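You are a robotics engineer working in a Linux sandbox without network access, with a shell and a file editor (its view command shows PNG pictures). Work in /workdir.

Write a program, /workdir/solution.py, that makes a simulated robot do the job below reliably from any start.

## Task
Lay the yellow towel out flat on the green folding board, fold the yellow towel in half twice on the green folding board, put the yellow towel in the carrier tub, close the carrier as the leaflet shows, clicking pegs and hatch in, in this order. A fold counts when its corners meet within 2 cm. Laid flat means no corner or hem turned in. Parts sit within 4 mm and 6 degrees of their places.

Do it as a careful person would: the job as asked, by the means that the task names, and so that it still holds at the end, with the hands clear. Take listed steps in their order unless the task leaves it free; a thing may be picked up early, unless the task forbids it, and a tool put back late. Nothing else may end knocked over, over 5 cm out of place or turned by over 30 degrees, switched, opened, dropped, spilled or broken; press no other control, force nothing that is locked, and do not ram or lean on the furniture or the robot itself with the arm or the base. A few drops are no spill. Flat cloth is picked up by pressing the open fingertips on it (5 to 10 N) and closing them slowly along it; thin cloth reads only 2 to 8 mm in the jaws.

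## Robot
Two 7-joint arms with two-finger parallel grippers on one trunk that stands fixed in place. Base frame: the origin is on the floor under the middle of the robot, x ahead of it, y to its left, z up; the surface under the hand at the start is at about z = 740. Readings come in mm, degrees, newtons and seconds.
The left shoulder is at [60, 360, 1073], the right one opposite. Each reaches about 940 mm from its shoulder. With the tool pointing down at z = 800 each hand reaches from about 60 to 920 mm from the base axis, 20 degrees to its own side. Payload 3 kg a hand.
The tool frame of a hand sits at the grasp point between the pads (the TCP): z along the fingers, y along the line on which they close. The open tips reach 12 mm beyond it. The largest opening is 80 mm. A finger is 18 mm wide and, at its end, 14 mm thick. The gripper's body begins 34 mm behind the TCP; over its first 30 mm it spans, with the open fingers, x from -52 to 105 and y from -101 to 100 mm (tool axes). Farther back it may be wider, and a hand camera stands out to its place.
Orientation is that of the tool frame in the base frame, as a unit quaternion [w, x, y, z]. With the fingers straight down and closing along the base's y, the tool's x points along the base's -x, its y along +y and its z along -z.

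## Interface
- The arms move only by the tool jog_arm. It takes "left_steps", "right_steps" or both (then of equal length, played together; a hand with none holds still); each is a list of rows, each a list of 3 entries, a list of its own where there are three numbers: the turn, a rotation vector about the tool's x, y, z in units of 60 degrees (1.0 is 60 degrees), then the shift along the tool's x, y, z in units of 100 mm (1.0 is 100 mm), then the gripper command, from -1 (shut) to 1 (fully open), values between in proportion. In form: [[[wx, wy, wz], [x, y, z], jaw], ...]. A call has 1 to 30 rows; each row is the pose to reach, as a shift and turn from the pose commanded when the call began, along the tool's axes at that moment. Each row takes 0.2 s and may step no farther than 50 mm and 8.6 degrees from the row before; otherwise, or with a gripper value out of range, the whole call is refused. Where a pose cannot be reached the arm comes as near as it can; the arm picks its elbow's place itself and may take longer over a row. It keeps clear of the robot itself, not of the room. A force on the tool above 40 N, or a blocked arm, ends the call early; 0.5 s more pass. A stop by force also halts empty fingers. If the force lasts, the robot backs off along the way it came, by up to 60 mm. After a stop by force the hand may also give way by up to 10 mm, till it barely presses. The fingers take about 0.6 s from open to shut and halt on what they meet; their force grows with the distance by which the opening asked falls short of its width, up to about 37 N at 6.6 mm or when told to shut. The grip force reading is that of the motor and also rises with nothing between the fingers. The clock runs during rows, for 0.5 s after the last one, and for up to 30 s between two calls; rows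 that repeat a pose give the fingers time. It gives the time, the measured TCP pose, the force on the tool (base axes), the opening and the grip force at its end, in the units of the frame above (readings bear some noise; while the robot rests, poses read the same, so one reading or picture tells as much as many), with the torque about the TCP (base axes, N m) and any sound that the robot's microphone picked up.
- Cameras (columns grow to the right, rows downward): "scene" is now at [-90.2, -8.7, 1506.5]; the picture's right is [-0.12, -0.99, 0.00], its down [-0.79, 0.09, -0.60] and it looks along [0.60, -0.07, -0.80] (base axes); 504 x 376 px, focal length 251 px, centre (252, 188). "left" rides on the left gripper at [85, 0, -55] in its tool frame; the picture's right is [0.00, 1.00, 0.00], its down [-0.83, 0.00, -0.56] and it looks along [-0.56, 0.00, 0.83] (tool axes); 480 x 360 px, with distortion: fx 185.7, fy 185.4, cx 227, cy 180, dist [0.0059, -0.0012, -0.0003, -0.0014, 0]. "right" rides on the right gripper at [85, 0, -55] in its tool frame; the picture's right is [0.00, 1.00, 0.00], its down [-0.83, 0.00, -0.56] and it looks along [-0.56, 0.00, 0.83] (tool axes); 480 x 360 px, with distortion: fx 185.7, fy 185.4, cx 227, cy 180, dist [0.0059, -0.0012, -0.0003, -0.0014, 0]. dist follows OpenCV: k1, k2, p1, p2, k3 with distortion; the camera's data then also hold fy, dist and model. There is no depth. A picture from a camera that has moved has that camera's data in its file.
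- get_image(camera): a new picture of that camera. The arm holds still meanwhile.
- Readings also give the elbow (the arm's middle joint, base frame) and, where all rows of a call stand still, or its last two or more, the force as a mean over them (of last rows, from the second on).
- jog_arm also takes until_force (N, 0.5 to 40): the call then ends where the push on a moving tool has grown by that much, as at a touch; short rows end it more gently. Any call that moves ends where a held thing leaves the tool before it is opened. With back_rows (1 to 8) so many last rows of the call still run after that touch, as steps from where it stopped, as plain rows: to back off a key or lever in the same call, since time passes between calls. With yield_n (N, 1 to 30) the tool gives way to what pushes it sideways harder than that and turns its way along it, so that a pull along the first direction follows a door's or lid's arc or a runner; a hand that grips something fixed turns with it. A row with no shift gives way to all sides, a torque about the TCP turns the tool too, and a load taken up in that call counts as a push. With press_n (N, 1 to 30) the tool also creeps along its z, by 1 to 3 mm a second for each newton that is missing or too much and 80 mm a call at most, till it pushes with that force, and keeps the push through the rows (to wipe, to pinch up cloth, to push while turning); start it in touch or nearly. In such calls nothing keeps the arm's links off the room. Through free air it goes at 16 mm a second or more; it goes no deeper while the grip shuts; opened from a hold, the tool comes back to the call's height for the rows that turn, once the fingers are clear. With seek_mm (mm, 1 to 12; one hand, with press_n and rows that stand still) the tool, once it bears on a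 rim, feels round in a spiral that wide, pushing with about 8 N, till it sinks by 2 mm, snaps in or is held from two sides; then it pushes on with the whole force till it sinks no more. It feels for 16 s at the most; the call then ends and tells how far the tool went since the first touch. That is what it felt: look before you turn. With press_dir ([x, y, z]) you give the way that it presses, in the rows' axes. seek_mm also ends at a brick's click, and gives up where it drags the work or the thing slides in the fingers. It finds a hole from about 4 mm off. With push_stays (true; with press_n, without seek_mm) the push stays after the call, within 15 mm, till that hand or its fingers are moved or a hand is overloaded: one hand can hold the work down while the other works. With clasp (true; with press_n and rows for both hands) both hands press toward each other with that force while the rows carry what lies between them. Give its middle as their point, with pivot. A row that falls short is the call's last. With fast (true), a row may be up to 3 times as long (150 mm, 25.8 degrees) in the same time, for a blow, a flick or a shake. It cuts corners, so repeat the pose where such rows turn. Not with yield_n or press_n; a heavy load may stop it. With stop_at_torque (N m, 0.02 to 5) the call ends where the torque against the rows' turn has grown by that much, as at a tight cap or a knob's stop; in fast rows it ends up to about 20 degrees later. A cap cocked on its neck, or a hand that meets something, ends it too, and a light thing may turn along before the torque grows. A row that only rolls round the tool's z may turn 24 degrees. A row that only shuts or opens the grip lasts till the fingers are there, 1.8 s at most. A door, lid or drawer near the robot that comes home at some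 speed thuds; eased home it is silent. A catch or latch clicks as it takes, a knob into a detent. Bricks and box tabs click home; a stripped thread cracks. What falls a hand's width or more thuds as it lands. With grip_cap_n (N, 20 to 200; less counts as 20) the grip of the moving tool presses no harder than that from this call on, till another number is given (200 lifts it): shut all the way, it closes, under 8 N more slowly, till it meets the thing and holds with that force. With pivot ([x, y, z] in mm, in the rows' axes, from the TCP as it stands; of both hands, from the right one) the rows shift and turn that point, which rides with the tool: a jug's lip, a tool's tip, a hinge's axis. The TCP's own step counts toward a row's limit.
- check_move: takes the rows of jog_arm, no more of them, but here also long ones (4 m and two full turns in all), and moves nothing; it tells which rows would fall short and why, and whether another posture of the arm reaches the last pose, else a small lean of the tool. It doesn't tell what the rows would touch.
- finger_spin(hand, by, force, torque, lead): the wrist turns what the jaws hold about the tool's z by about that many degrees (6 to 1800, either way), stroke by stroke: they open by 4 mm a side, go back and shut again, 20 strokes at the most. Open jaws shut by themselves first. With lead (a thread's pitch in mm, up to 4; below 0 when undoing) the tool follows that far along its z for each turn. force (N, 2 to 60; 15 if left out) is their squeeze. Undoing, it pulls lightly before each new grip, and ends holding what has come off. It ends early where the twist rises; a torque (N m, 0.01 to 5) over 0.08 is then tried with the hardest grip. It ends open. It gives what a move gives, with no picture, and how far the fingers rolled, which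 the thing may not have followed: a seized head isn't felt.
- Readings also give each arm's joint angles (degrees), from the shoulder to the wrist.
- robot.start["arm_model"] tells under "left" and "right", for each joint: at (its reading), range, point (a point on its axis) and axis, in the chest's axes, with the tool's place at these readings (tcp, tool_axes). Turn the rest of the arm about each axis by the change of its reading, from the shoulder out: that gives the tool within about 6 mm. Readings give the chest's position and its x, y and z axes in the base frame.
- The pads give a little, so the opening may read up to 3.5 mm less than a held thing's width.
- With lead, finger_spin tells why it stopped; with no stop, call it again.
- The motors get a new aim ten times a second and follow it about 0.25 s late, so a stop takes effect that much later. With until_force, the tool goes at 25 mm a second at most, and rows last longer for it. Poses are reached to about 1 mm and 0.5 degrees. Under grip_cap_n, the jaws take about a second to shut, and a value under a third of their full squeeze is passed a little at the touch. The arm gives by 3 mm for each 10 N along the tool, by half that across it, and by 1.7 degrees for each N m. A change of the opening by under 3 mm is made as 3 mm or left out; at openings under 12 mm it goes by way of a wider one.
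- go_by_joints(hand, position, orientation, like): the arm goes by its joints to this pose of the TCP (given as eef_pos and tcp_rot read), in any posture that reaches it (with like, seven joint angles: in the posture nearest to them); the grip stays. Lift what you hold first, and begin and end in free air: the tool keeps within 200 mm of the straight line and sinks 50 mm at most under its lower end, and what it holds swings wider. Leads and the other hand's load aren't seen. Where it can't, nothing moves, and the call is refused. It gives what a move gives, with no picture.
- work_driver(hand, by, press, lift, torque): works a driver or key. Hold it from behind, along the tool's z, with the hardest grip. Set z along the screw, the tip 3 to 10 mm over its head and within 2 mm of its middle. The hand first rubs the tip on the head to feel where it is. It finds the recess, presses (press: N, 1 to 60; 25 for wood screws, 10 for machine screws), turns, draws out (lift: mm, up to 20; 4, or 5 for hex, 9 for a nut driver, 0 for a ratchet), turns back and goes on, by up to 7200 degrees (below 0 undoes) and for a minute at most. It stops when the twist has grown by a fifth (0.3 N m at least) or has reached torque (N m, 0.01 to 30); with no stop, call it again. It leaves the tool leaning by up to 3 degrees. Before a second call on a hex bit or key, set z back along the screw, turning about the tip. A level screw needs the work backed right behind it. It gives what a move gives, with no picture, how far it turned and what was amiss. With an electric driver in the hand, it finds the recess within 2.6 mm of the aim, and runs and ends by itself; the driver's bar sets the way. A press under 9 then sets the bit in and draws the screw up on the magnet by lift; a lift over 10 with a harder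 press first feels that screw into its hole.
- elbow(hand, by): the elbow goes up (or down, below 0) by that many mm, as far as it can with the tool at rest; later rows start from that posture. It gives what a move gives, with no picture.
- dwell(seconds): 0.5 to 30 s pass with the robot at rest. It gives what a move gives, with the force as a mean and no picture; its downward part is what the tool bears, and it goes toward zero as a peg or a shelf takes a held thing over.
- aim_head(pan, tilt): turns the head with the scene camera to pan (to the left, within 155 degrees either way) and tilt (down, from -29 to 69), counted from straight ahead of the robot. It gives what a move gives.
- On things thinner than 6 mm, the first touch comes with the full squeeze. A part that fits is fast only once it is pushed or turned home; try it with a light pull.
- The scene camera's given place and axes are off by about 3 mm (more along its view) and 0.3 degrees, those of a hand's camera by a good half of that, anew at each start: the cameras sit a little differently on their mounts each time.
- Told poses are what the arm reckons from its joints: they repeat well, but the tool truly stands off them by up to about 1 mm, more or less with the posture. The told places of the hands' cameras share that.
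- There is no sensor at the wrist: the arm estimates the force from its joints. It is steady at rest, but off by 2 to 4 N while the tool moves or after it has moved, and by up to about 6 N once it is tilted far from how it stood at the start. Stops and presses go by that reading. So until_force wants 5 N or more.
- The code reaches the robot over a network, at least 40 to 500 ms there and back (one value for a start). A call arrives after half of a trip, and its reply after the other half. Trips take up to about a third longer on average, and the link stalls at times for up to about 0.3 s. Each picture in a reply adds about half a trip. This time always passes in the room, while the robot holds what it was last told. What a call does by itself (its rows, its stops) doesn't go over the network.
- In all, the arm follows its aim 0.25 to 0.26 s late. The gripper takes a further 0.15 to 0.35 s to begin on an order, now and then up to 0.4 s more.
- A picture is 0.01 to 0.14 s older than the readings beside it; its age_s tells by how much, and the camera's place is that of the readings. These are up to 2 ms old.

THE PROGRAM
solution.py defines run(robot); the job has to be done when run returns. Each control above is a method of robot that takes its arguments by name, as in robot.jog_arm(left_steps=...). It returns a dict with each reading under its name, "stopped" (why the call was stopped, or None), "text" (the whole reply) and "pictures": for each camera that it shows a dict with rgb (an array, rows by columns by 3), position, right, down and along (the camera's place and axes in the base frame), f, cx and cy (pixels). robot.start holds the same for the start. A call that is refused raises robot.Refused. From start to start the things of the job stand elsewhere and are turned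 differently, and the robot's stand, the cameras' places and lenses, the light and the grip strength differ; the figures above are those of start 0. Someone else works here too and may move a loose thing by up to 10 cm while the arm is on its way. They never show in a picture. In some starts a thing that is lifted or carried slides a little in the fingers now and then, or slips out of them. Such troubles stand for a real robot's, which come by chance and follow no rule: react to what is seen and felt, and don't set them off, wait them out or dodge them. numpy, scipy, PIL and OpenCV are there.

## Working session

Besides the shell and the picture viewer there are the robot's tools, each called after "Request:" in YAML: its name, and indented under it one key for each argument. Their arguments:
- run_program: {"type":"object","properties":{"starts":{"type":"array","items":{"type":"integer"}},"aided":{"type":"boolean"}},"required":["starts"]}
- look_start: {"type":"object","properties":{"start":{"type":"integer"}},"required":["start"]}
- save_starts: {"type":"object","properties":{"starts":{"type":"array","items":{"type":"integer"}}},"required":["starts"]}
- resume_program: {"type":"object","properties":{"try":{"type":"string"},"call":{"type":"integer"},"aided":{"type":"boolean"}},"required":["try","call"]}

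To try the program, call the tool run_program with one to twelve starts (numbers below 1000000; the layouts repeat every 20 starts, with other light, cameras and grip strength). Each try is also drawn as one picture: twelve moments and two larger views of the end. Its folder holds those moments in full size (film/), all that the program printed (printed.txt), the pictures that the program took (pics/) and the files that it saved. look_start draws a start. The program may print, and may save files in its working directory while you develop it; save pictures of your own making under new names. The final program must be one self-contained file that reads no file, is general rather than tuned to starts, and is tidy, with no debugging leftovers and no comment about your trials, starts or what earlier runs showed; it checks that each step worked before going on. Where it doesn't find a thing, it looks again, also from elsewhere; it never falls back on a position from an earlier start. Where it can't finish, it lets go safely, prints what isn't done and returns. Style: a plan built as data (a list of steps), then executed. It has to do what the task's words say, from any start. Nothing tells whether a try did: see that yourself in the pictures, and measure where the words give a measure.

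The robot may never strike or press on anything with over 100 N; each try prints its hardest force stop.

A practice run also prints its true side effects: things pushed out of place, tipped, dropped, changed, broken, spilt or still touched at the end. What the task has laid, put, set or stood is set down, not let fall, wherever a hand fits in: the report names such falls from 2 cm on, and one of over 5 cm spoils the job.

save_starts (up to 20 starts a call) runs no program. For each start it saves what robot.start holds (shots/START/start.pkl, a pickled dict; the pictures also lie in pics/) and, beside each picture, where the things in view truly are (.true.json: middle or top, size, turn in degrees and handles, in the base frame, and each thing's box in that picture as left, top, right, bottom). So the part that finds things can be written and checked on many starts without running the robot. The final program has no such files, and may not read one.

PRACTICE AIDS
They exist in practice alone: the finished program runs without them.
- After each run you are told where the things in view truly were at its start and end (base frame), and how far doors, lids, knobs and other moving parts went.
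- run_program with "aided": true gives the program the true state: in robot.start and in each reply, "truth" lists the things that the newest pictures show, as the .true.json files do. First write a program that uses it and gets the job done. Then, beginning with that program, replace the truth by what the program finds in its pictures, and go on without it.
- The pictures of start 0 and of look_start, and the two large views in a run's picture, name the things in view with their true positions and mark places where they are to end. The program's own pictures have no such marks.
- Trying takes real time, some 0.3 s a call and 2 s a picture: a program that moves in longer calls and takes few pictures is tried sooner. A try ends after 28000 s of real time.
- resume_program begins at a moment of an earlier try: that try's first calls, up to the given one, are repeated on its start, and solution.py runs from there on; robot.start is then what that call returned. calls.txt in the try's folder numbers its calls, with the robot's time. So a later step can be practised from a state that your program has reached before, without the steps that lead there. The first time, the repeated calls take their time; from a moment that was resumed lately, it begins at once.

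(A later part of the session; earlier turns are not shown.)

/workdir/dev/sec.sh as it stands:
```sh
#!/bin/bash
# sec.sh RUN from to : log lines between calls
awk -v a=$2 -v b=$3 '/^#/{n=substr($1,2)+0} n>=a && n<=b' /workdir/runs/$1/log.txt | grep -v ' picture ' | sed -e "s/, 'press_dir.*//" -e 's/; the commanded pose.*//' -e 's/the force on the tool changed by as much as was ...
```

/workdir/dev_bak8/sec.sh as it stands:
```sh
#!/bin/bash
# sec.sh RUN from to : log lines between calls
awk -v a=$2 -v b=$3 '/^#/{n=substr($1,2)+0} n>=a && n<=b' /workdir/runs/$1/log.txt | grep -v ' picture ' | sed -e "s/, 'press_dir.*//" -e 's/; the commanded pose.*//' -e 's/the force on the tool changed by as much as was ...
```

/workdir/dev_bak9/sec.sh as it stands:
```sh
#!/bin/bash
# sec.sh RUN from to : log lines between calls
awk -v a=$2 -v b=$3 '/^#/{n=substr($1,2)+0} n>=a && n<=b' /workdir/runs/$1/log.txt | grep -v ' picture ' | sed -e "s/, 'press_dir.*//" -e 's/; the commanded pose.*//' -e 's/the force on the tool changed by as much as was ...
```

```bash
cd /workdir/dev; ./sec.sh 066_start242 0 140 150 | grep -v "^    |"; cat p6_towel.py | sed -n 1,260p
```

```text
== find the things 0
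#1 t4 go_ l [161.,959.6,1080.1] F [-1,-1,-1] op 79.9 g 0 J [-73,10,-8,104,1,66,-2]  
#2 t7 go_ r [565.5,-601.1,1078.5] F [0,-2,-1] op 79.9 g 0 J [-5,2,-21,115,2,63,13] like [-27, 2, 1, 115, 1, 63, 14] 
#3 t10 go_ r [160.3,-959.9,1079.9] F [0,0,-1] op 79.9 g 0 J [-75,10,-6,104,1,66,-2]  
#5 t16 go_ l [549.6,230.,1045.6] F [-2,1,0] op 79.9 g 0 J [13,2,1,117,3,74,12]  
#7 t20 go_ l [159.7,960.8,1080.1] F [0,1,0] op 79.9 g 0 J [-73,10,-8,104,2,66,-2]  
#8 t25 go_ r [548.7,-230.,1045.3] F [1,-2,-1] op 79.9 g 0 J [4,2,9,117,3,74,13] like [19, 2, -5, 117, 4, 74, 12] 
== lay the towel out flat on the board 9
#10 t30 go_ r [159.5,-960.5,1079.8] F [1,1,-1] op 79.9 g 0 J [-72,10,-9,104,2,66,-2]  
#11 t32 go_ l [609.5,661.2,1027.3] F [-1,0,-1] op 79.9 g 0 J [-23,21,-8,95,6,73,8]  
#12 t34 go_ l [645.,107.8,971.1] F [-1,1,0] op 79.9 g 0 J [26,31,-6,86,10,80,17]  
SHAPE [[450,144],[454,-64],[722,-67],[702,239]] len [208,268,307,269] blunt [2.9,1.1,1.1,1.1] hid 0.0 area 71.5
   TRUE1 [[539,103],[456,-63],[714,-64],[702,240]] z 764.0 794.0 78.0
FLAP [535.5,99.8,759.7] [443.8,244.1,759.7]
#14 t38 go_ l [609.8,660.8,1027.8] F [-2,0,-1] op 79.9 g 0 J [-25,21,-6,95,5,73,8]  
#15 t41 go_ l [160.2,959.4,1080.3] F [0,0,-3] op 79.9 g 0 J [-74,10,-7,104,1,66,-2]  
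#16 t43 jog r [160.2,-960.1,1080.] F [0,1,0] op 34.4 g 0 J [-72,10,-9,104,2,66,-2]  
#17 t46 go_ r [674.3,-554.,996.] F [-1,-1,0] op 34.4 g 0 J [-10,21,-8,102,3,58,4]  
#18 t48 go_ r [529.1,110.4,905.4] F [0,0,-1] op 34.4 g 0 J [51,31,-6,100,4,49,10]  
#19 t50 jog r [528.2,110.6,820.5] F [-1,-1,0] op 34.4 g 0 J [49,39,-5,100,5,40,9]  
#20 t51 jog r [528.9,110.3,779.8] F [-1,-1,0] op 34.4 g 0 J [49,44,-4,99,5,37,10]  
#21 t53 jog r [529.1,110.6,775.4] F [-3,-2,6] op 34.4 g 0 J [49,45,-4,99,5,37,10]  {'press_n': 6}
#22 t57 jog r [528.3,112.3,775.5] F [-2,2,6] op 3.0 g 29 J [49,44,-4,99,5,36,10]  {'press_n': 6}
#23 t60 jog r [455.7,227.8,781.8] F [1,-1,0] op 2.6 g 29 J [58,51,-3,85,3,45,22]  
#24 t62 jog r [455.4,227.5,781.3] F [1,0,-1] op 39.6 g 0 J [58,51,-3,85,3,45,22]  
#25 t64 jog r [449.7,235.3,851.] F [0,0,-1] op 39.6 g 0 J [59,44,-3,86,2,51,23]  
#26 t66 jog r [449.7,235.8,919.9] F [0,1,-2] op 39.6 g 0 J [59,38,-3,85,2,57,24]  
#27 t69 go_ r [713.3,-498.1,1008.4] F [-1,0,-2] op 39.6 g 0 J [-9,24,-4,94,1,62,11]  
#28 t72 go_ r [159.4,-959.9,1080.6] F [0,0,-1] op 39.6 g 0 J [-75,10,-6,104,1,66,-2]  
#29 t74 go_ l [614.3,646.2,1027.4] F [-1,0,0] op 79.9 g 0 J [-22,20,-7,96,6,73,9]  
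#30 t77 go_ l [630.,87.2,971.3] F [0,0,-1] op 79.9 g 0 J [28,30,-5,88,10,79,19]  
SHAPE [[441,251],[454,-64],[723,-64],[699,239]] len [315,269,305,258] blunt [1.1,1.1,1.4,1.2] hid 0.9 area 80.2
   TRUE1 [[445,246],[456,-63],[714,-65],[699,240]] z 766.0 793.0 87.0
#32 t81 go_ l [612.8,648.3,1027.4] F [-2,0,-2] op 79.9 g 0 J [-24,20,-6,96,6,72,9]  
#33 t84 go_ l [161.1,960.4,1080.] F [1,0,-1] op 79.9 g 0 J [-75,10,-6,104,1,66,-1]  
#34 t86 jog r [160.1,-959.8,1080.] F [-1,0,0] op 0.0 g 22 J [-75,10,-6,104,1,66,-2]  
#35 t88 go_ r [710.3,-512.3,998.3] F [-2,0,-1] op 0.0 g 23 J [-12,24,-1,96,-1,60,-40]  
#36 t91 go_ r [475.8,214.2,903.4] F [0,0,0] op 0.0 g 22 J [50,39,6,88,-4,54,-78]  
#37 t92 jog r [475.7,214.7,820.] F [0,-1,-1] op 0.0 g 23 J [50,47,6,87,-5,47,-77]  
#38 t95 jog r [475.9,214.6,773.6] F [0,0,2] op 0.0 g 23 J [50,52,5,85,-6,43,-76]  {'until_force': 6}
#39 t97 jog r [452.6,239.3,774.] F [3,-2,0] op 0.0 g 22 J [52,53,6,83,-6,44,-74]  
#40 t99 jog r [452.2,239.8,772.8] F [2,-2,5] op 0.0 g 22 J [52,53,6,83,-7,44,-73]  {'press_n': 6}
#41 t101 jog r [451.7,240.1,814.1] F [0,1,-1] op 11.8 g 0 J [52,48,6,85,-7,47,-73]  
#42 t102 jog r [452.7,240.,916.2] F [0,0,-1] op 11.8 g 0 J [50,39,8,84,-6,56,-74]  
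#43 t105 go_ r [716.,-497.6,1004.3] F [1,2,0] op 11.8 g 0 J [-13,25,2,94,-2,61,-38]  
#44 t109 go_ r [161.,-960.5,1080.1] F [0,-1,-1] op 11.8 g 0 J [-74,10,-7,104,2,66,-2]  
#45 t111 go_ l [613.5,650.2,1025.8] F [0,1,0] op 79.9 g 0 J [-24,20,-6,96,6,72,9]  
#46 t114 go_ l [633.4,92.,970.6] F [0,0,-1] op 79.9 g 0 J [28,30,-6,88,10,78,19]  
SHAPE [[432,260],[454,-64],[717,-63],[688,247]] len [325,263,311,257] blunt [1.1,1.1,1.6,1.2] hid 0.0 area 81.3
   TRUE1 [[435,257],[456,-63],[713,-64],[688,247]] z 762.0 791.0 89.0
PULL 1 [-40.6,-31.5,0.]
#48 t118 go_ l [612.3,650.9,1026.7] F [-2,1,-1] op 79.9 g 0 J [-24,20,-6,96,6,72,9]  
#49 t121 go_ l [159.3,960.1,1079.9] F [-1,0,0] op 79.9 g 0 J [-75,10,-6,104,1,66,-1]  
#50 t123 jog r [159.9,-959.8,1079.8] F [-1,-1,-2] op 79.9 g 0 J [-74,10,-7,104,2,66,-2]  
#51 t126 go_ r [619.1,-621.3,989.7] F [0,-2,0] op 79.9 g 0 J [-23,16,-2,109,0,55,-31]  
#52 t128 go_ r [584.7,-48.1,901.7] F [-1,0,0] op 79.9 g 0 J [29,23,2,114,-1,43,-59]  
#53 t130 jog r [586.7,-50.4,817.3] F [-2,0,0] op 79.9 g 0 J [28,32,2,113,-2,34,-59]  
#54 t131 jog r [585.4,-49.,775.] F [-1,-1,0] op 79.9 g 0 J [29,38,2,112,-3,30,-58]  
#55 t133 jog r [585.5,-48.9,772.9] F [-3,-2,6] op 79.9 g 0 J [29,38,2,112,-3,30,-58]  {'press_n': 6}
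#56 t136 jog r [547.5,-83.1,772.6] F [5,4,7] op 79.5 g 0 J [27,32,2,124,-3,23,-59]  {'press_n': 6}
#57 t137 jog r [544.3,-85.8,812.2] F [0,0,-2] op 79.9 g 0 J [27,26,3,126,-3,28,-59]  
#58 t139 jog r [544.,-86.1,915.] F [0,-1,-2] op 79.9 g 0 J [26,14,4,126,-2,40,-60]  
#59 t142 go_ r [592.7,-615.6,993.4] F [0,0,-1] op 79.9 g 0 J [-26,12,0,115,-1,53,-30]  
#60 t144 go_ r [159.5,-959.3,1080.3] F [1,0,-3] op 79.9 g 0 J [-74,10,-7,104,1,66,-1]  
#61 t148 go_ l [608.,650.3,1027.5] F [-1,-2,-1] op 79.9 g 0 J [-24,20,-6,97,5,72,8]  
#62 t151 go_ l [627.2,97.4,971.] F [-1,0,-2] op 79.9 g 0 J [27,29,-5,90,10,78,19]  
SHAPE [[432,259],[430,-66],[672,-101],[689,245]] len [325,245,347,257] blunt [1.2,1.8,1.2,1.2] hid 0.0 area 86.3
   TRUE1 [[435,257],[426,-63],[674,-105],[688,247]] z 762.0 782.0 95.0
FLAP [451.1,-48.,759.7] [414.6,-90.5,759.7]
#64 t154 jog l [627.4,96.2,971.2] F [-1,0,-1] op 34.4 g 0 J [27,29,-5,90,10,78,19]  
#65 t156 go_ l [442.7,-57.4,905.3] F [1,0,-1] op 34.4 g 0 J [53,16,-5,124,2,40,6]  
#66 t157 jog l [442.6,-58.1,820.4] F [1,0,-4] op 34.4 g 0 J [51,27,-3,123,4,30,4]  
#67 t159 jog l [442.8,-56.9,779.7] F [0,0,0] op 34.4 g 0 J [51,32,-3,122,4,26,4]  
#68 t161 jog l [443.4,-58.1,771.5] F [-1,-1,5] op 33.3 g 0 J [51,33,-3,122,3,25,5]  {'press_n': 6}
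#69 t165 jog l [445.3,-56.8,771.5] F [1,3,6] op 4.1 g 29 J [51,33,-3,122,3,25,4]  {'press_n': 6}
#70 t168 jog l [428.7,-74.7,777.6] F [-2,1,1] op 4.1 g 29 J [52,33,-2,121,3,26,7]  
#71 t170 jog l [428.7,-74.5,777.5] F [-2,0,1] op 40.0 g 0 J [52,33,-2,122,3,26,7]  
#72 t172 jog l [422.4,-81.9,847.3] F [-2,0,-1] op 40.0 g 0 J [53,24,-2,123,2,33,9]  
#73 t173 jog l [422.4,-82.,847.2] F [-2,0,-1] op 79.9 g 0 J [53,24,-2,123,2,33,9]  
#74 t174 jog l [421.6,-81.7,915.5] F [2,0,-1] op 79.9 g 0 J [53,16,-2,122,1,42,9]  
#75 t176 go_ l [606.9,78.6,971.] F [-1,-1,-1] op 79.9 g 0 J [30,27,-6,94,10,76,20]  
SHAPE [[432,259],[425,-84],[667,-102],[688,244]] len [343,243,346,257] blunt [1.2,2.1,1.3,1.2] hid 0.0 area 89.2
   TRUE1 [[434,256],[419,-93],[667,-109],[688,244]] z 762.0 764.0 98.0
CHOOSE left 0 inf
TROUBLE Trouble('there is no room to work at [462. -50. 819.]') 
== lay the towel out flat on the board 76
#77 t178 go_ l [602.,77.9,971.] F [0,0,-2] op 79.9 g 0 J [30,26,-6,95,10,76,20]  
SHAPE [[432,259],[426,-84],[667,-102],[688,243]] len [343,242,346,257] blunt [1.2,2.1,1.3,1.2] hid 0.0 area 89.3
   TRUE1 [[434,256],[419,-93],[667,-109],[688,244]] z 762.0 764.0 98.0
CORNER 1 0 16.0
#79 t180 jog l [602.1,78.,971.] F [0,0,-2] op 7.0 g 0 J [30,26,-6,95,10,76,20]  
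#80 t183 go_ l [452.1,-59.4,902.] F [-1,0,-1] op 7.0 g 0 J [44,18,3,122,-1,40,-42]  
#81 t184 jog l [453.,-61.6,817.4] F [0,0,0] op 7.0 g 0 J [46,28,1,122,-1,30,-42]  
#82 t186 jog l [452.1,-58.9,774.4] F [-1,1,-1] op 7.0 g 0 J [46,34,1,120,-1,26,-42]  
#83 t188 jog l [452.6,-59.,771.8] F [-1,1,6] op 7.0 g 0 J [46,34,1,120,-1,26,-42]  {'press_n': 6}
#84 t189 jog l [439.6,-58.1,771.3] F [5,1,7] op 7.8 g 2 J [47,33,1,123,-2,24,-41]  {'press_n': 6}
#85 t191 jog l [435.9,-58.2,813.2] F [0,0,-1] op 7.0 g 0 J [46,27,2,124,-2,29,-41]  
#86 t192 jog l [436.,-58.2,813.1] F [0,0,-1] op 79.9 g 0 J [46,27,2,124,-2,29,-41]  
#87 t194 jog l [436.2,-58.5,914.8] F [-2,0,-1] op 79.9 g 0 J [45,15,3,124,-1,41,-41]  
#88 t196 go_ l [602.9,78.1,970.3] F [0,0,-2] op 79.9 g 0 J [31,26,-7,95,11,76,20]  
SHAPE [[432,259],[422,-81],[660,-103],[688,240]] len [340,238,344,257] blunt [1.2,2.1,1.3,1.2] hid 0.0 area 87.9
   TRUE1 [[434,256],[411,-89],[661,-109],[689,241]] z 762.0 768.0 97.0
FLAP [432.9,-69.2,759.7] [402.5,-85.6,759.7]
#90 t199 jog l [602.9,77.6,971.2] F [1,-1,-2] op 34.4 g 0 J [31,26,-7,95,11,76,20]  
#91 t200 go_ l [421.9,-75.3,905.1] F [-1,1,-2] op 34.4 g 0 J [52,16,-2,124,0,40,-12]  
#92 t202 jog l [421.6,-74.9,820.9] F [-2,0,0] op 34.4 g 0 J [51,26,-1,124,1,30,-12]  
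#93 t203 jog l [421.4,-75.6,779.9] F [-3,0,0] op 34.4 g 0 J [51,32,-1,122,1,26,-12]  
#94 t205 jog l [421.3,-75.9,771.9] F [-1,0,5] op 34.4 g 0 J [51,33,-1,122,1,25,-12]  {'press_n': 6}
#95 t209 jog l [422.7,-76.,770.9] F [-2,1,7] op 0.0 g 23 J [51,33,-1,122,1,25,-12]  {'press_n': 6}
#96 t212 jog l [422.6,-76.3,772.4] F [-3,-1,2] op 39.6 g 0 J [51,33,-1,122,1,25,-11]  
#97 t214 jog l [412.8,-80.,837.1] F [-1,0,-1] op 40.0 g 0 J [51,24,0,124,1,32,-11]  
#98 t216 jog l [412.9,-80.1,837.1] F [-1,0,-1] op 79.9 g 0 J [51,24,0,124,1,32,-11]  
#99 t217 jog l [412.4,-80.,904.6] F [0,1,-1] op 79.9 g 0 J [51,16,0,124,0,40,-11]  
#100 t219 go_ l [601.2,77.7,970.9] F [-2,-2,0] op 79.9 g 0 J [30,26,-6,95,10,76,21]  
SHAPE [[431,258],[429,-85],[657,-104],[688,238]] len [343,229,344,258] blunt [1.2,2.2,1.3,1.3] hid 0.0 area 87.6
   TRUE1 [[434,255],[416,-89],[658,-111],[689,239]] z 762.0 767.0 97.0
FLAP [444.6,-64.3,759.7] [399.6,-88.2,759.7]
#102 t221 jog l [601.1,77.3,971.] F [-2,-1,0] op 33.7 g 0 J [30,26,-6,95,10,76,20]  
#103 t223 go_ l [433.7,-70.2,905.] F [-1,-1,0] op 33.7 g 0 J [50,17,-1,123,0,40,-13]  
#104 t224 jog l [433.1,-70.7,821.1] F [0,2,0] op 33.7 g 0 J [50,27,0,123,1,31,-14]  
#105 t226 jog l [433.5,-69.4,778.7] F [0,0,0] op 33.7 g 0 J [50,32,-1,122,0,26,-13]  
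#106 t228 jog l [433.8,-69.9,771.4] F [-3,1,6] op 33.7 g 0 J [50,34,-1,121,0,25,-12]  {'press_n': 6}
#107 t232 jog l [434.5,-70.4,771.4] F [1,2,6] op 4.1 g 29 J [49,34,0,121,0,25,-13]  {'press_n': 6}
#108 t235 jog l [417.3,-77.7,778.2] F [-2,1,-2] op 4.1 g 29 J [50,32,0,122,0,26,-11]  
#109 t236 jog l [417.4,-77.7,778.5] F [-2,1,-1] op 40.0 g 0 J [50,32,0,122,0,26,-11]  
#110 t238 jog l [408.6,-82.9,848.1] F [-1,0,0] op 40.0 g 0 J [51,23,1,124,-1,33,-10]  
#111 t240 jog l [408.5,-82.8,848.5] F [0,0,0] op 79.9 g 0 J [51,23,1,124,-1,33,-10]  
#112 t242 jog l [408.3,-82.4,916.2] F [-2,0,-1] op 79.9 g 0 J [50,15,2,124,-1,41,-10]  
#113 t244 go_ l [601.4,75.7,971.2] F [-1,-1,0] op 79.9 g 0 J [31,26,-6,95,10,76,21]  
SHAPE [[428,249],[397,-89],[636,-115],[684,221]] len [340,240,340,258] blunt [1.3,1.3,1.2,1.3] hid 0.0 area 87.0
   TRUE1 [[430,247],[391,-98],[638,-119],[686,222]] z 761.0 770.0 98.0
CHOOSE left 0 inf
TROUBLE Trouble('there is no room to work at [437. -60. 819.]') 
== lay the towel out flat on the board 114
#115 t247 go_ l [583.,67.2,970.5] F [2,0,-2] op 79.9 g 0 J [32,24,-6,98,11,74,22]  
SHAPE [[428,249],[400,-90],[636,-115],[681,222]] len [340,237,340,254] blunt [1.3,1.7,1.2,1.3] hid 3.0 area 86.6
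   TRUE1 [[430,247],[391,-98],[638,-119],[686,222]] z 761.0 770.0 98.0
#117 t249 go_ l [587.,68.2,1010.4] F [-2,0,-1] op 79.9 g 0 J [31,22,-6,95,10,80,22]  
SHAPE [[428,249],[395,-91],[636,-114],[685,221]] len [342,242,338,259] blunt [1.3,1.3,1.2,1.3] hid 0.0 area 87.1
   TRUE1 [[430,247],[391,-98],[638,-119],[686,222]] z 761.0 770.0 98.0
CORNER 3 3 17.7
#119 t252 jog l [587.,68.,1010.5] F [-1,-1,-1] op 8.1 g 0 J [31,22,-6,95,10,80,22]  
#120 t254 go_ l [657.3,198.7,901.6] F [-1,-1,-1] op 8.1 g 0 J [17,24,-2,112,1,44,-30]  
#121 t255 jog l [657.1,197.3,817.2] F [0,-1,-1] op 8.1 g 0 J [17,34,-1,112,1,35,-30]  
#122 t256 jog l [657.5,198.9,775.2] F [0,0,0] op 8.1 g 0 J [16,39,-1,110,2,31,-31]  
#123 t258 jog l [657.3,198.7,772.] F [-3,0,6] op 8.1 g 0 J [16,39,-1,110,2,31,-31]  {'press_n': 6}
#124 t260 jog l [659.5,211.6,771.9] F [-1,-7,6] op 7.8 g 0 J [14,39,0,111,2,30,-33]  {'press_n': 6}
#125 t262 jog l [659.,215.2,813.1] F [0,1,-1] op 8.1 g 0 J [14,34,-1,112,1,34,-32]  
#126 t263 jog l [659.2,215.2,813.] F [0,0,0] op 79.9 g 0 J [14,34,-1,112,1,34,-32]  
#127 t265 jog l [659.1,215.8,915.4] F [0,0,-2] op 79.9 g 0 J [14,22,0,112,1,45,-32]  
#128 t267 go_ l [588.9,67.9,970.7] F [-1,-1,-2] op 79.9 g 0 J [32,25,-6,97,11,75,22]  
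SHAPE [[428,249],[396,-89],[636,-114],[684,231]] len [339,241,348,257] blunt [1.3,1.3,1.2,1.3] hid 0.0 area 86.2
   TRUE1 [[430,247],[392,-97],[638,-119],[684,233]] z 762.0 763.0 97.0
CORNER 0 3 17.1
#130 t271 go_ l [607.2,626.4,1024.5] F [-1,-1,0] op 79.9 g 0 J [-22,18,-5,101,6,70,10]  
#131 t273 go_ l [159.,960.2,1079.9] F [-2,0,-1] op 79.9 g 0 J [-75,10,-6,104,1,66,-2]  
#132 t276 jog r [159.9,-960.3,1079.6] F [-1,0,-1] op 7.8 g 0 J [-74,10,-7,104,1,66,-1]  
#133 t278 go_ r [707.6,-499.2,996.6] F [-1,-1,-1] op 7.8 g 0 J [-8,24,-4,97,1,59,-17]  
#134 t281 go_ r [450.1,221.,901.7] F [1,0,-2] op 7.8 g 0 J [56,37,0,90,-1,53,-33]  
#135 t283 jog r [450.,221.1,816.9] F [0,0,-1] op 7.8 g 0 J [55,45,1,90,-1,45,-33]  
#136 t284 jog r [450.7,220.9,775.9] F [0,0,0] op 7.8 g 0 J [55,50,1,88,-1,42,-33]  
#137 t286 jog r [450.9,220.8,773.] F [-2,-2,6] op 7.8 g 0 J [55,50,1,88,-1,42,-33]  {'press_n': 6}
#138 t287 jog r [453.7,236.3,772.9] F [-1,-6,6] op 7.8 g 0 J [55,53,1,83,-2,44,-32]  {'press_n': 6}
#139 t289 jog r [452.1,237.3,814.9] F [-1,1,-1] op 7.8 g 0 J [55,48,2,85,-2,47,-32]  
#140 t291 jog r [452.1,237.1,916.8] F [-1,1,-2] op 7.8 g 0 J [54,39,3,85,-2,56,-32]  


# ---------------------------------------------------------------- the towel

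LONG, WIDE, LAYER = 356.0, 258.0, 3.7
STRIPE, STRIPE_PITCH = 16.0, 60.0
WHITE_HEM, YELLOW_HEM = -5.0, 7.0
OVERHANGS, UPPER_LEFT = (15.0, 7.0), 13.0
BITE, WIDE_BITE, ALL_LAYERS = 64.0, 76.0, 10.5
GRASP = 54.0

End = collections.namedtuple('End', 'corner ahead inside')


def tip(points, direction):
    """The corner of a patch that juts out farthest in a direction."""
    depths = points @ direction
    return points[depths > depths.max() - 4].mean(0) + 2.5 * direction


class Outline:
    """The towel from above. Sides: near, right, far, left; corner i begins side i, counter-clockwise."""

    def __init__(self, picture, name, base, z):
        """name and base are the name and the frame of the dark thing on which the towel lies."""
        steps = np.arange(-320.0, 320.0)
        local = lattice(steps, steps, [z - base[2, 3]]).reshape(len(steps), len(steps), 3)
        grid = carry(base, local)
        ground = picture.colour('green' if name == 'board' else 'blue')
        ground, yellow, red, warmth = (picture.sample(layer, grid) for layer in
                                       (ground, picture.colour('yellow'), picture.rgb[..., 0], picture.chroma @ [1, -1]))
        ground = (ground > 0.6) & (np.abs(local[..., :2]) < np.add(SHAPES[name][0][1][:2], 20)).all(-1)
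        ground, core = (cv2.morphologyEx(mask.astype(np.uint8), cv2.MORPH_OPEN, np.ones((4, 4)))
                        for mask in (ground, yellow > 0.62))
        if min(core.sum(), ground.sum()) < 4000:
            raise Trouble(f'the towel is not to be seen on the {name}')
        ground = cv2.erode(cv2.fillConvexPoly(ground, cv2.convexHull(cv2.findNonZero(ground)), 1), np.ones((5, 5)))
        red = np.nan_to_num(red)
        red *= cv2.blur(core.astype(np.float32), (91, 91)) / (cv2.blur(red * core, (91, 91)) + 1e-3)
        beside = (cv2.dilate(core, np.ones((53, 1))) > 0) & (warmth > 0.09) & (np.abs(yellow - 0.36) > 0.09)
        cloth = (core > 0) | (red > 0.68) & (beside | (ground > 0))
        cloth = cv2.morphologyEx(cloth.astype(np.uint8), cv2.MORPH_OPEN, np.ones((3, 7)))
        _, labels = cv2.connectedComponents(cv2.morphologyEx(cloth, cv2.MORPH_CLOSE, np.ones((9, 7))))
        mask = (labels == np.bincount(labels[core > 0]).argmax()).astype(np.uint8)
        rim = tuple(max(cv2.findContours(mask, cv2.RETR_EXTERNAL, cv2.CHAIN_APPROX_NONE)[0], key=len)[:, 0, ::-1].T)
        self.eye = picture.position
        self.points, self.yellow, self.rim = grid[mask > 0], core[mask > 0] > 0, grid[rim]
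        self.hidden = (cv2.dilate(np.isnan(yellow).astype(np.uint8), np.ones((7, 7)))[rim] > 0).mean()
        shade = cv2.morphologyEx(cv2.blur(red, (5, 5)), cv2.MORPH_BLACKHAT, np.ones((1, 31)))
        shade = np.clip(shade - 0.08, 1e-6, None) * cv2.erode(mask, np.ones((15, 15)))
        self.ridge = np.tensordot(shade, grid, 2) / max(shade.sum(), 1e-9)
        yaw = heading(base[:, 0])
        yaw += wrap(cv2.minAreaRect(self.rim[:, :2].astype(np.float32))[2] - yaw, 90)
        self.normals = np.array([toward(yaw + 180 + 90 * side) for side in range(4)])
        self.ahead, self.left = self.normals[2:]
        self.diagonals = unit(self.normals + np.roll(self.normals, 1, 0))
        self.corners = np.array([tip(self.points, diagonal) for diagonal in self.diagonals])
        self.blunt = (self.points @ self.diagonals.T > (self.corners * self.diagonals).sum(1) - 20).sum(0) / 400
        self.centre = at_height((self.rim @ self.normals.T).max(0) @ self.normals / 2, z)

    def lengths(self):
        return np.linalg.norm(np.roll(self.corners, -1, 0) - self.corners, axis=1)

    def folds(self):
        """How often the towel is folded, by its size; 0 also where it is in disorder."""
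        fits = [np.abs(self.lengths() - np.tile([LONG / folds, WIDE / 2], 2)).max() < 45 for folds in (1, 2)]
        return fits.index(True) + 1 if any(fits) else 0

    def along(self, side, share):
        return self.corners[side] * (1 - share) + self.corners[(side + 1) % 4] * share

    def raised(self, points, z):
        """Where points truly are if they lie at that height."""
        return self.eye + (points - self.eye) * (z - self.eye[2]) / (self.centre[2] - self.eye[2])

    def flap(self):
        """For a corner that is turned in: where it lies and where it belongs. None if there is none."""
        corner = self.blunt.argmax()
        neighbour, way = self.corners[3 - corner], self.normals[0 if corner < 2 else 2]
        offsets = self.rim - neighbour
        side = offsets[(np.abs(offsets @ way - 55) < 35) & (np.abs(offsets @ self.left) < 25)]
        slope = np.polyfit(side @ way, side @ self.left, 1)[0] if len(side) > 30 else 0
        proper = neighbour + WIDE * unit(way + slope * self.left)
        distances = np.linalg.norm(self.raised(self.rim, BOARD_TOP + 11) - proper, axis=1)
        if self.blunt[corner] < 1.7 or distances.min() < 22:
            return None
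        inward = unit(self.rim[distances < distances.min() + 6].mean(0) - proper)
        return proper + (2 * distances.min() - 14) * inward, proper

    def misplacement(self, side):
        """How the two corners of a side would have to move to make a true rectangle with the opposite side."""
        ends, across = self.corners[[side, side - 3]], self.corners[[side - 1, side - 2]]
        return across + (WIDE, LONG)[side % 2] * np.cross(unit(across[1] - across[0]), Z) - ends

    def end(self, end, hem, z):
        """The top layer at the left (0) or right (1) near corner, by its stripes; hem is where its first one begins.

        Gives its corner, and how far that lies ahead of and inside the layer under it.
        """
        out = self.normals[3 - 2 * end]
        depths, inside = self.points @ self.ahead, (self.corners[end] - self.points) @ out

        def matches(edge, chosen, depth):
            behind = depths[chosen] - edge
            return ((behind - hem) % STRIPE_PITCH < STRIPE) != self.yellow[chosen], (behind > 1) & (behind < depth)

        strip, near = (inside > 20) & (inside < 38), inside < 38
        edge = max(depths[strip].min() + np.arange(-6, 40, 0.5),
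                   key=lambda edge: np.logical_and(*matches(edge, strip, 90)).sum())
        agree, band = matches(edge, near, 33)
        columns = np.histogram(inside[near][agree & band], np.arange(-12, 39, 2))[0]
        top = 38 - 2 * np.interp(columns / 64, (0.7 if hem == YELLOW_HEM else 0.5, 0.85), (0, 1)).sum()
        outer = 38 - band.sum() / 32
        corner = self.corners[end] + (edge - self.corners[end] @ self.ahead) * self.ahead - top * out
        corner, shown = self.raised(corner, z), edge - np.percentile(depths[near & self.yellow], 0.5) + 4
        widths = np.histogram(depths[near] - edge, np.arange(0, 62, 2))[0] / 2
        notches = np.convolve(widths, [0.5, 0.5, 0, -0.5, -0.5], 'valid')
        if end and shown <= 0 and notches.max() > 4 and notches.argmax() > 1:
            return End(corner, -2.0 * notches.argmax() - 4, notches.max() + 3)
        hidden = 0.0 if depths[strip].max() - edge < WIDE / 2 + 10 else -26.0
        return End(corner, shown if shown > 0 else hidden, (self.corners[end] - corner) @ out - outer)

    def crease_ends(self):
        """After two folds, the far left corners: the upper half is yellow there, the lower one white."""
        depths, outs = self.points @ self.ahead, self.points @ self.left
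        far = np.percentile(depths[(outs > outs.max() - 70) & self.yellow], 99.5)
        upper = min(outs[self.yellow & (np.abs(far - back - depths) < 1.5)].max() for back in range(6, 30, 3))
        sliver = outs > upper + 4
        lower = outs[depths > far - 25].max()
        corners = ((far + 3, upper, 34), (np.percentile(depths[sliver], 99.5) if lower > upper + 8 else far - 3, lower, 13))
        return [self.raised(at_height(depth * self.ahead + out * self.left, self.centre[2]), BOARD_TOP + height)
                for depth, out, height in corners]


def arc(start, end, height, count):
    return [start + (end - start) * (1 - np.cos(angle)) / 2 + height * np.sin(angle) * Z
            for angle in np.linspace(0, np.pi, count + 1)[1:]]


def lay(start, way, drop, count):
    """Points along which hanging cloth is drawn out as it is lowered."""
    return [start + way * (share + np.sin(share * np.pi / 2)) / 2 - drop * share * Z
            for share in np.linspace(0, 1, count + 1)[1:]]


class Towel:
    """Smoothing, folding and stowing the towel."""

    def __init__(self, hands, eyes):
        self.hands, self.eyes, self.things = hands, eyes, hands.things
        self.place = self.shape = self.ends = self.aim = None
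        self.bite = BITE

    def look(self, layers, base='board'):
        """The outline from straight above, with nothing of it behind the fingers."""
        z = (BOARD_TOP if base == 'board' else TABLE + 4) + LAYER * layers
        for attempt in range(3):
            place, self.place = self.things[base][:3, 3] if self.place is None else self.place, None
            height = {1: 290, 2: 220, 4: 200}[layers] + 40 * attempt
            views = []
            for lean in (16, 23, 30):
                rotation = tool(0, lean - CAMERA_LEAN)
                eye = at_height(place, z + height) - 1.3 * height * np.tan(np.radians(lean - 14)) * X
                views.append(frame(eye - rotation @ CAMERA_AT, rotation))
            hand, number, angles = self.hands.choose(HANDS, [[view] for view in views], OPEN, np.arange(3) / 3)
            self.hands.travel(hand, views[number], angles, OPEN)
            picture = self.eyes.take(hand)
            self.eyes.find(picture, base)
            shape = self.shape = Outline(picture, base, self.things[base], z)
            self.place = shape.centre
            log('SHAPE', shape.corners[:, :2].round().astype(int), 'len', shape.lengths().round().astype(int), 'blunt', shape.blunt, 'hid', shape.hidden * 100, 'area', len(shape.points) / 1000)
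            self.eyes.robot.towel()
            if shape.hidden < 0.02:
                return shape
        raise Trouble('the towel cannot be seen whole')

    def postures(self, hands, points, closing, opening, **options):
        """Choose the hand and how it faces for work along some points, with the jaws closing that way (or any)."""
        yaws = range(-135, 181, 45) if closing is None else heading(closing) + np.array([-90, 90])
        choices = lattice(yaws, (0, -12, 12, -24, 24))
        turns = [tool(yaw, lean) for yaw, lean in choices]
        courses = [[frame(point, rotation) for point in [points[0] + 45 * Z, *points]] for rotation in turns]
        hand, number, angles = self.hands.choose(hands, courses, opening, np.abs(choices[:, 1]) / 8)
        self.hands.travel(hand, courses[number][0], angles, opening, **options)
        return hand, turns[number]

    def press(self, poses, force):
        """Put the open fingertips on the cloth."""
        if self.hands.through({hand: [shifted(pose, 4 * Z)] for hand, pose in poses.items()}, step=14):
            raise Trouble('something is in the way above the towel')
        self.hands.follow({hand: [(self.hands.pose(hand), self.hands.grip[hand])] * 6 for hand in poses}, press_n=force)

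    def gather(self, paths, force):
        """Shut the jaws along the cloth; a stop on the way only means that the cloth gave."""
        for _ in range(5):
            if not self.hands.follow(paths, press_n=force):
                return
            widest = max(self.hands.opening(hand) for hand in paths)
            for hand, path in paths.items():
                path = [row for row in path if row[1] < widest - 1] or path[-3:]
                paths[hand] = [(shifted(pose, (self.hands.pose(hand) - path[0][0])[2, 3] * Z), opening)
                               for pose, opening in path]

    def pinch(self, poses, force):
        self.press(poses, force)
        openings = [*np.arange(self.hands.grip[next(iter(poses))] - 3.5, 0, -3.5), 0, 0, 0, 0]
        self.gather({hand: [(self.hands.pose(hand), opening) for opening in openings] for hand in poses}, force)

    def check_hold(self, hands, least):
        if any(self.hands.opening(hand) < least for hand in hands):
            raise Trouble('the towel is not in the jaws')

    def sweep(self, ways):
        """Carry cloth through points, one row for each."""
        stopped = self.hands.follow({hand: [(frame(point, rotation), 0) for point in points]
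                                     for hand, (points, rotation) in ways.items()})
        if stopped:
            raise Trouble(f'with the towel, the hand was {stopped}')

    def let_go(self, hands, openings, away=0.0):
        self.hands.jaws(hands, *openings)
        self.hands.through({hand: [shifted(self.hands.pose(hand), away + rise * Z) for rise in (30, 70)]
                            for hand in hands}, step=15)

    def drag(self, ways, opening, layers):
        """Slide the top layer under the fingertips; each way is a start, a shift and how the jaws lie."""
        poses, shifts = {}, {}
        for hands, (start, shift, closing) in ways.items():
            start = at_height(start, BOARD_TOP + layers * LAYER + TIP)
            hand, rotation = self.postures(hands, [start, start + shift], closing, opening, alone=len(ways) == 1)
            poses[hand], shifts[hand] = frame(start, rotation), shift
        self.press(poses, 6)
        self.hands.through({hand: [shifted(self.hands.pose(hand), shifts[hand])] for hand in poses}, step=5, press_n=6)
        self.hands.through({hand: [shifted(self.hands.pose(hand), 45 * Z)] for hand in poses}, step=15)

    def pull(self, shape, side, shift):
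        """Drag a side by its middle; the first part of the way only takes up slack."""
        out = shape.normals[side]
        log('PULL', side, shift)
        self.drag({HANDS: (shape.along(side, 0.5) - 14 * out, shift + 5 * out, np.cross(Z, out))}, OPEN, 1)

    def turn_out(self, point, proper):
        """Pinch a corner that is turned in and lay it in its place."""
        out = unit(proper - point)
        start = at_height(point + 12.5 * out, BOARD_TOP + 2 * LAYER + TIP)
        way = proper - point - 33 * out
        log('FLAP', point, proper)
        hand, rotation = self.postures(HANDS, [start, start + way + 10 * Z], out, 34)
        self.pinch({hand: frame(start, rotation)}, 6)
        start = self.hands.pose(hand)[:3, 3]
        if self.hands.opening(hand) > 1.2:
            rises = ((0, 25), (0.5, 55), (1, 10))
            self.hands.through({hand: [frame(start + share * way + rise * Z, rotation) for share, rise in rises]}, step=15)
        self.let_go([hand], [40] * 4, 10 * out)

    def iron(self, shape, corner):
        """Stroke a corner outward just above the cloth, and press out the kink that the pinch has left."""
        out = shape.diagonals[corner]
        start, end = (at_height(shape.corners[corner] - inset * out, BOARD_TOP + LAYER + TIP + 2) for inset in (50, 15))
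        hand, rotation = self.postures(HANDS, [start, end], np.cross(Z, out), 0)
```

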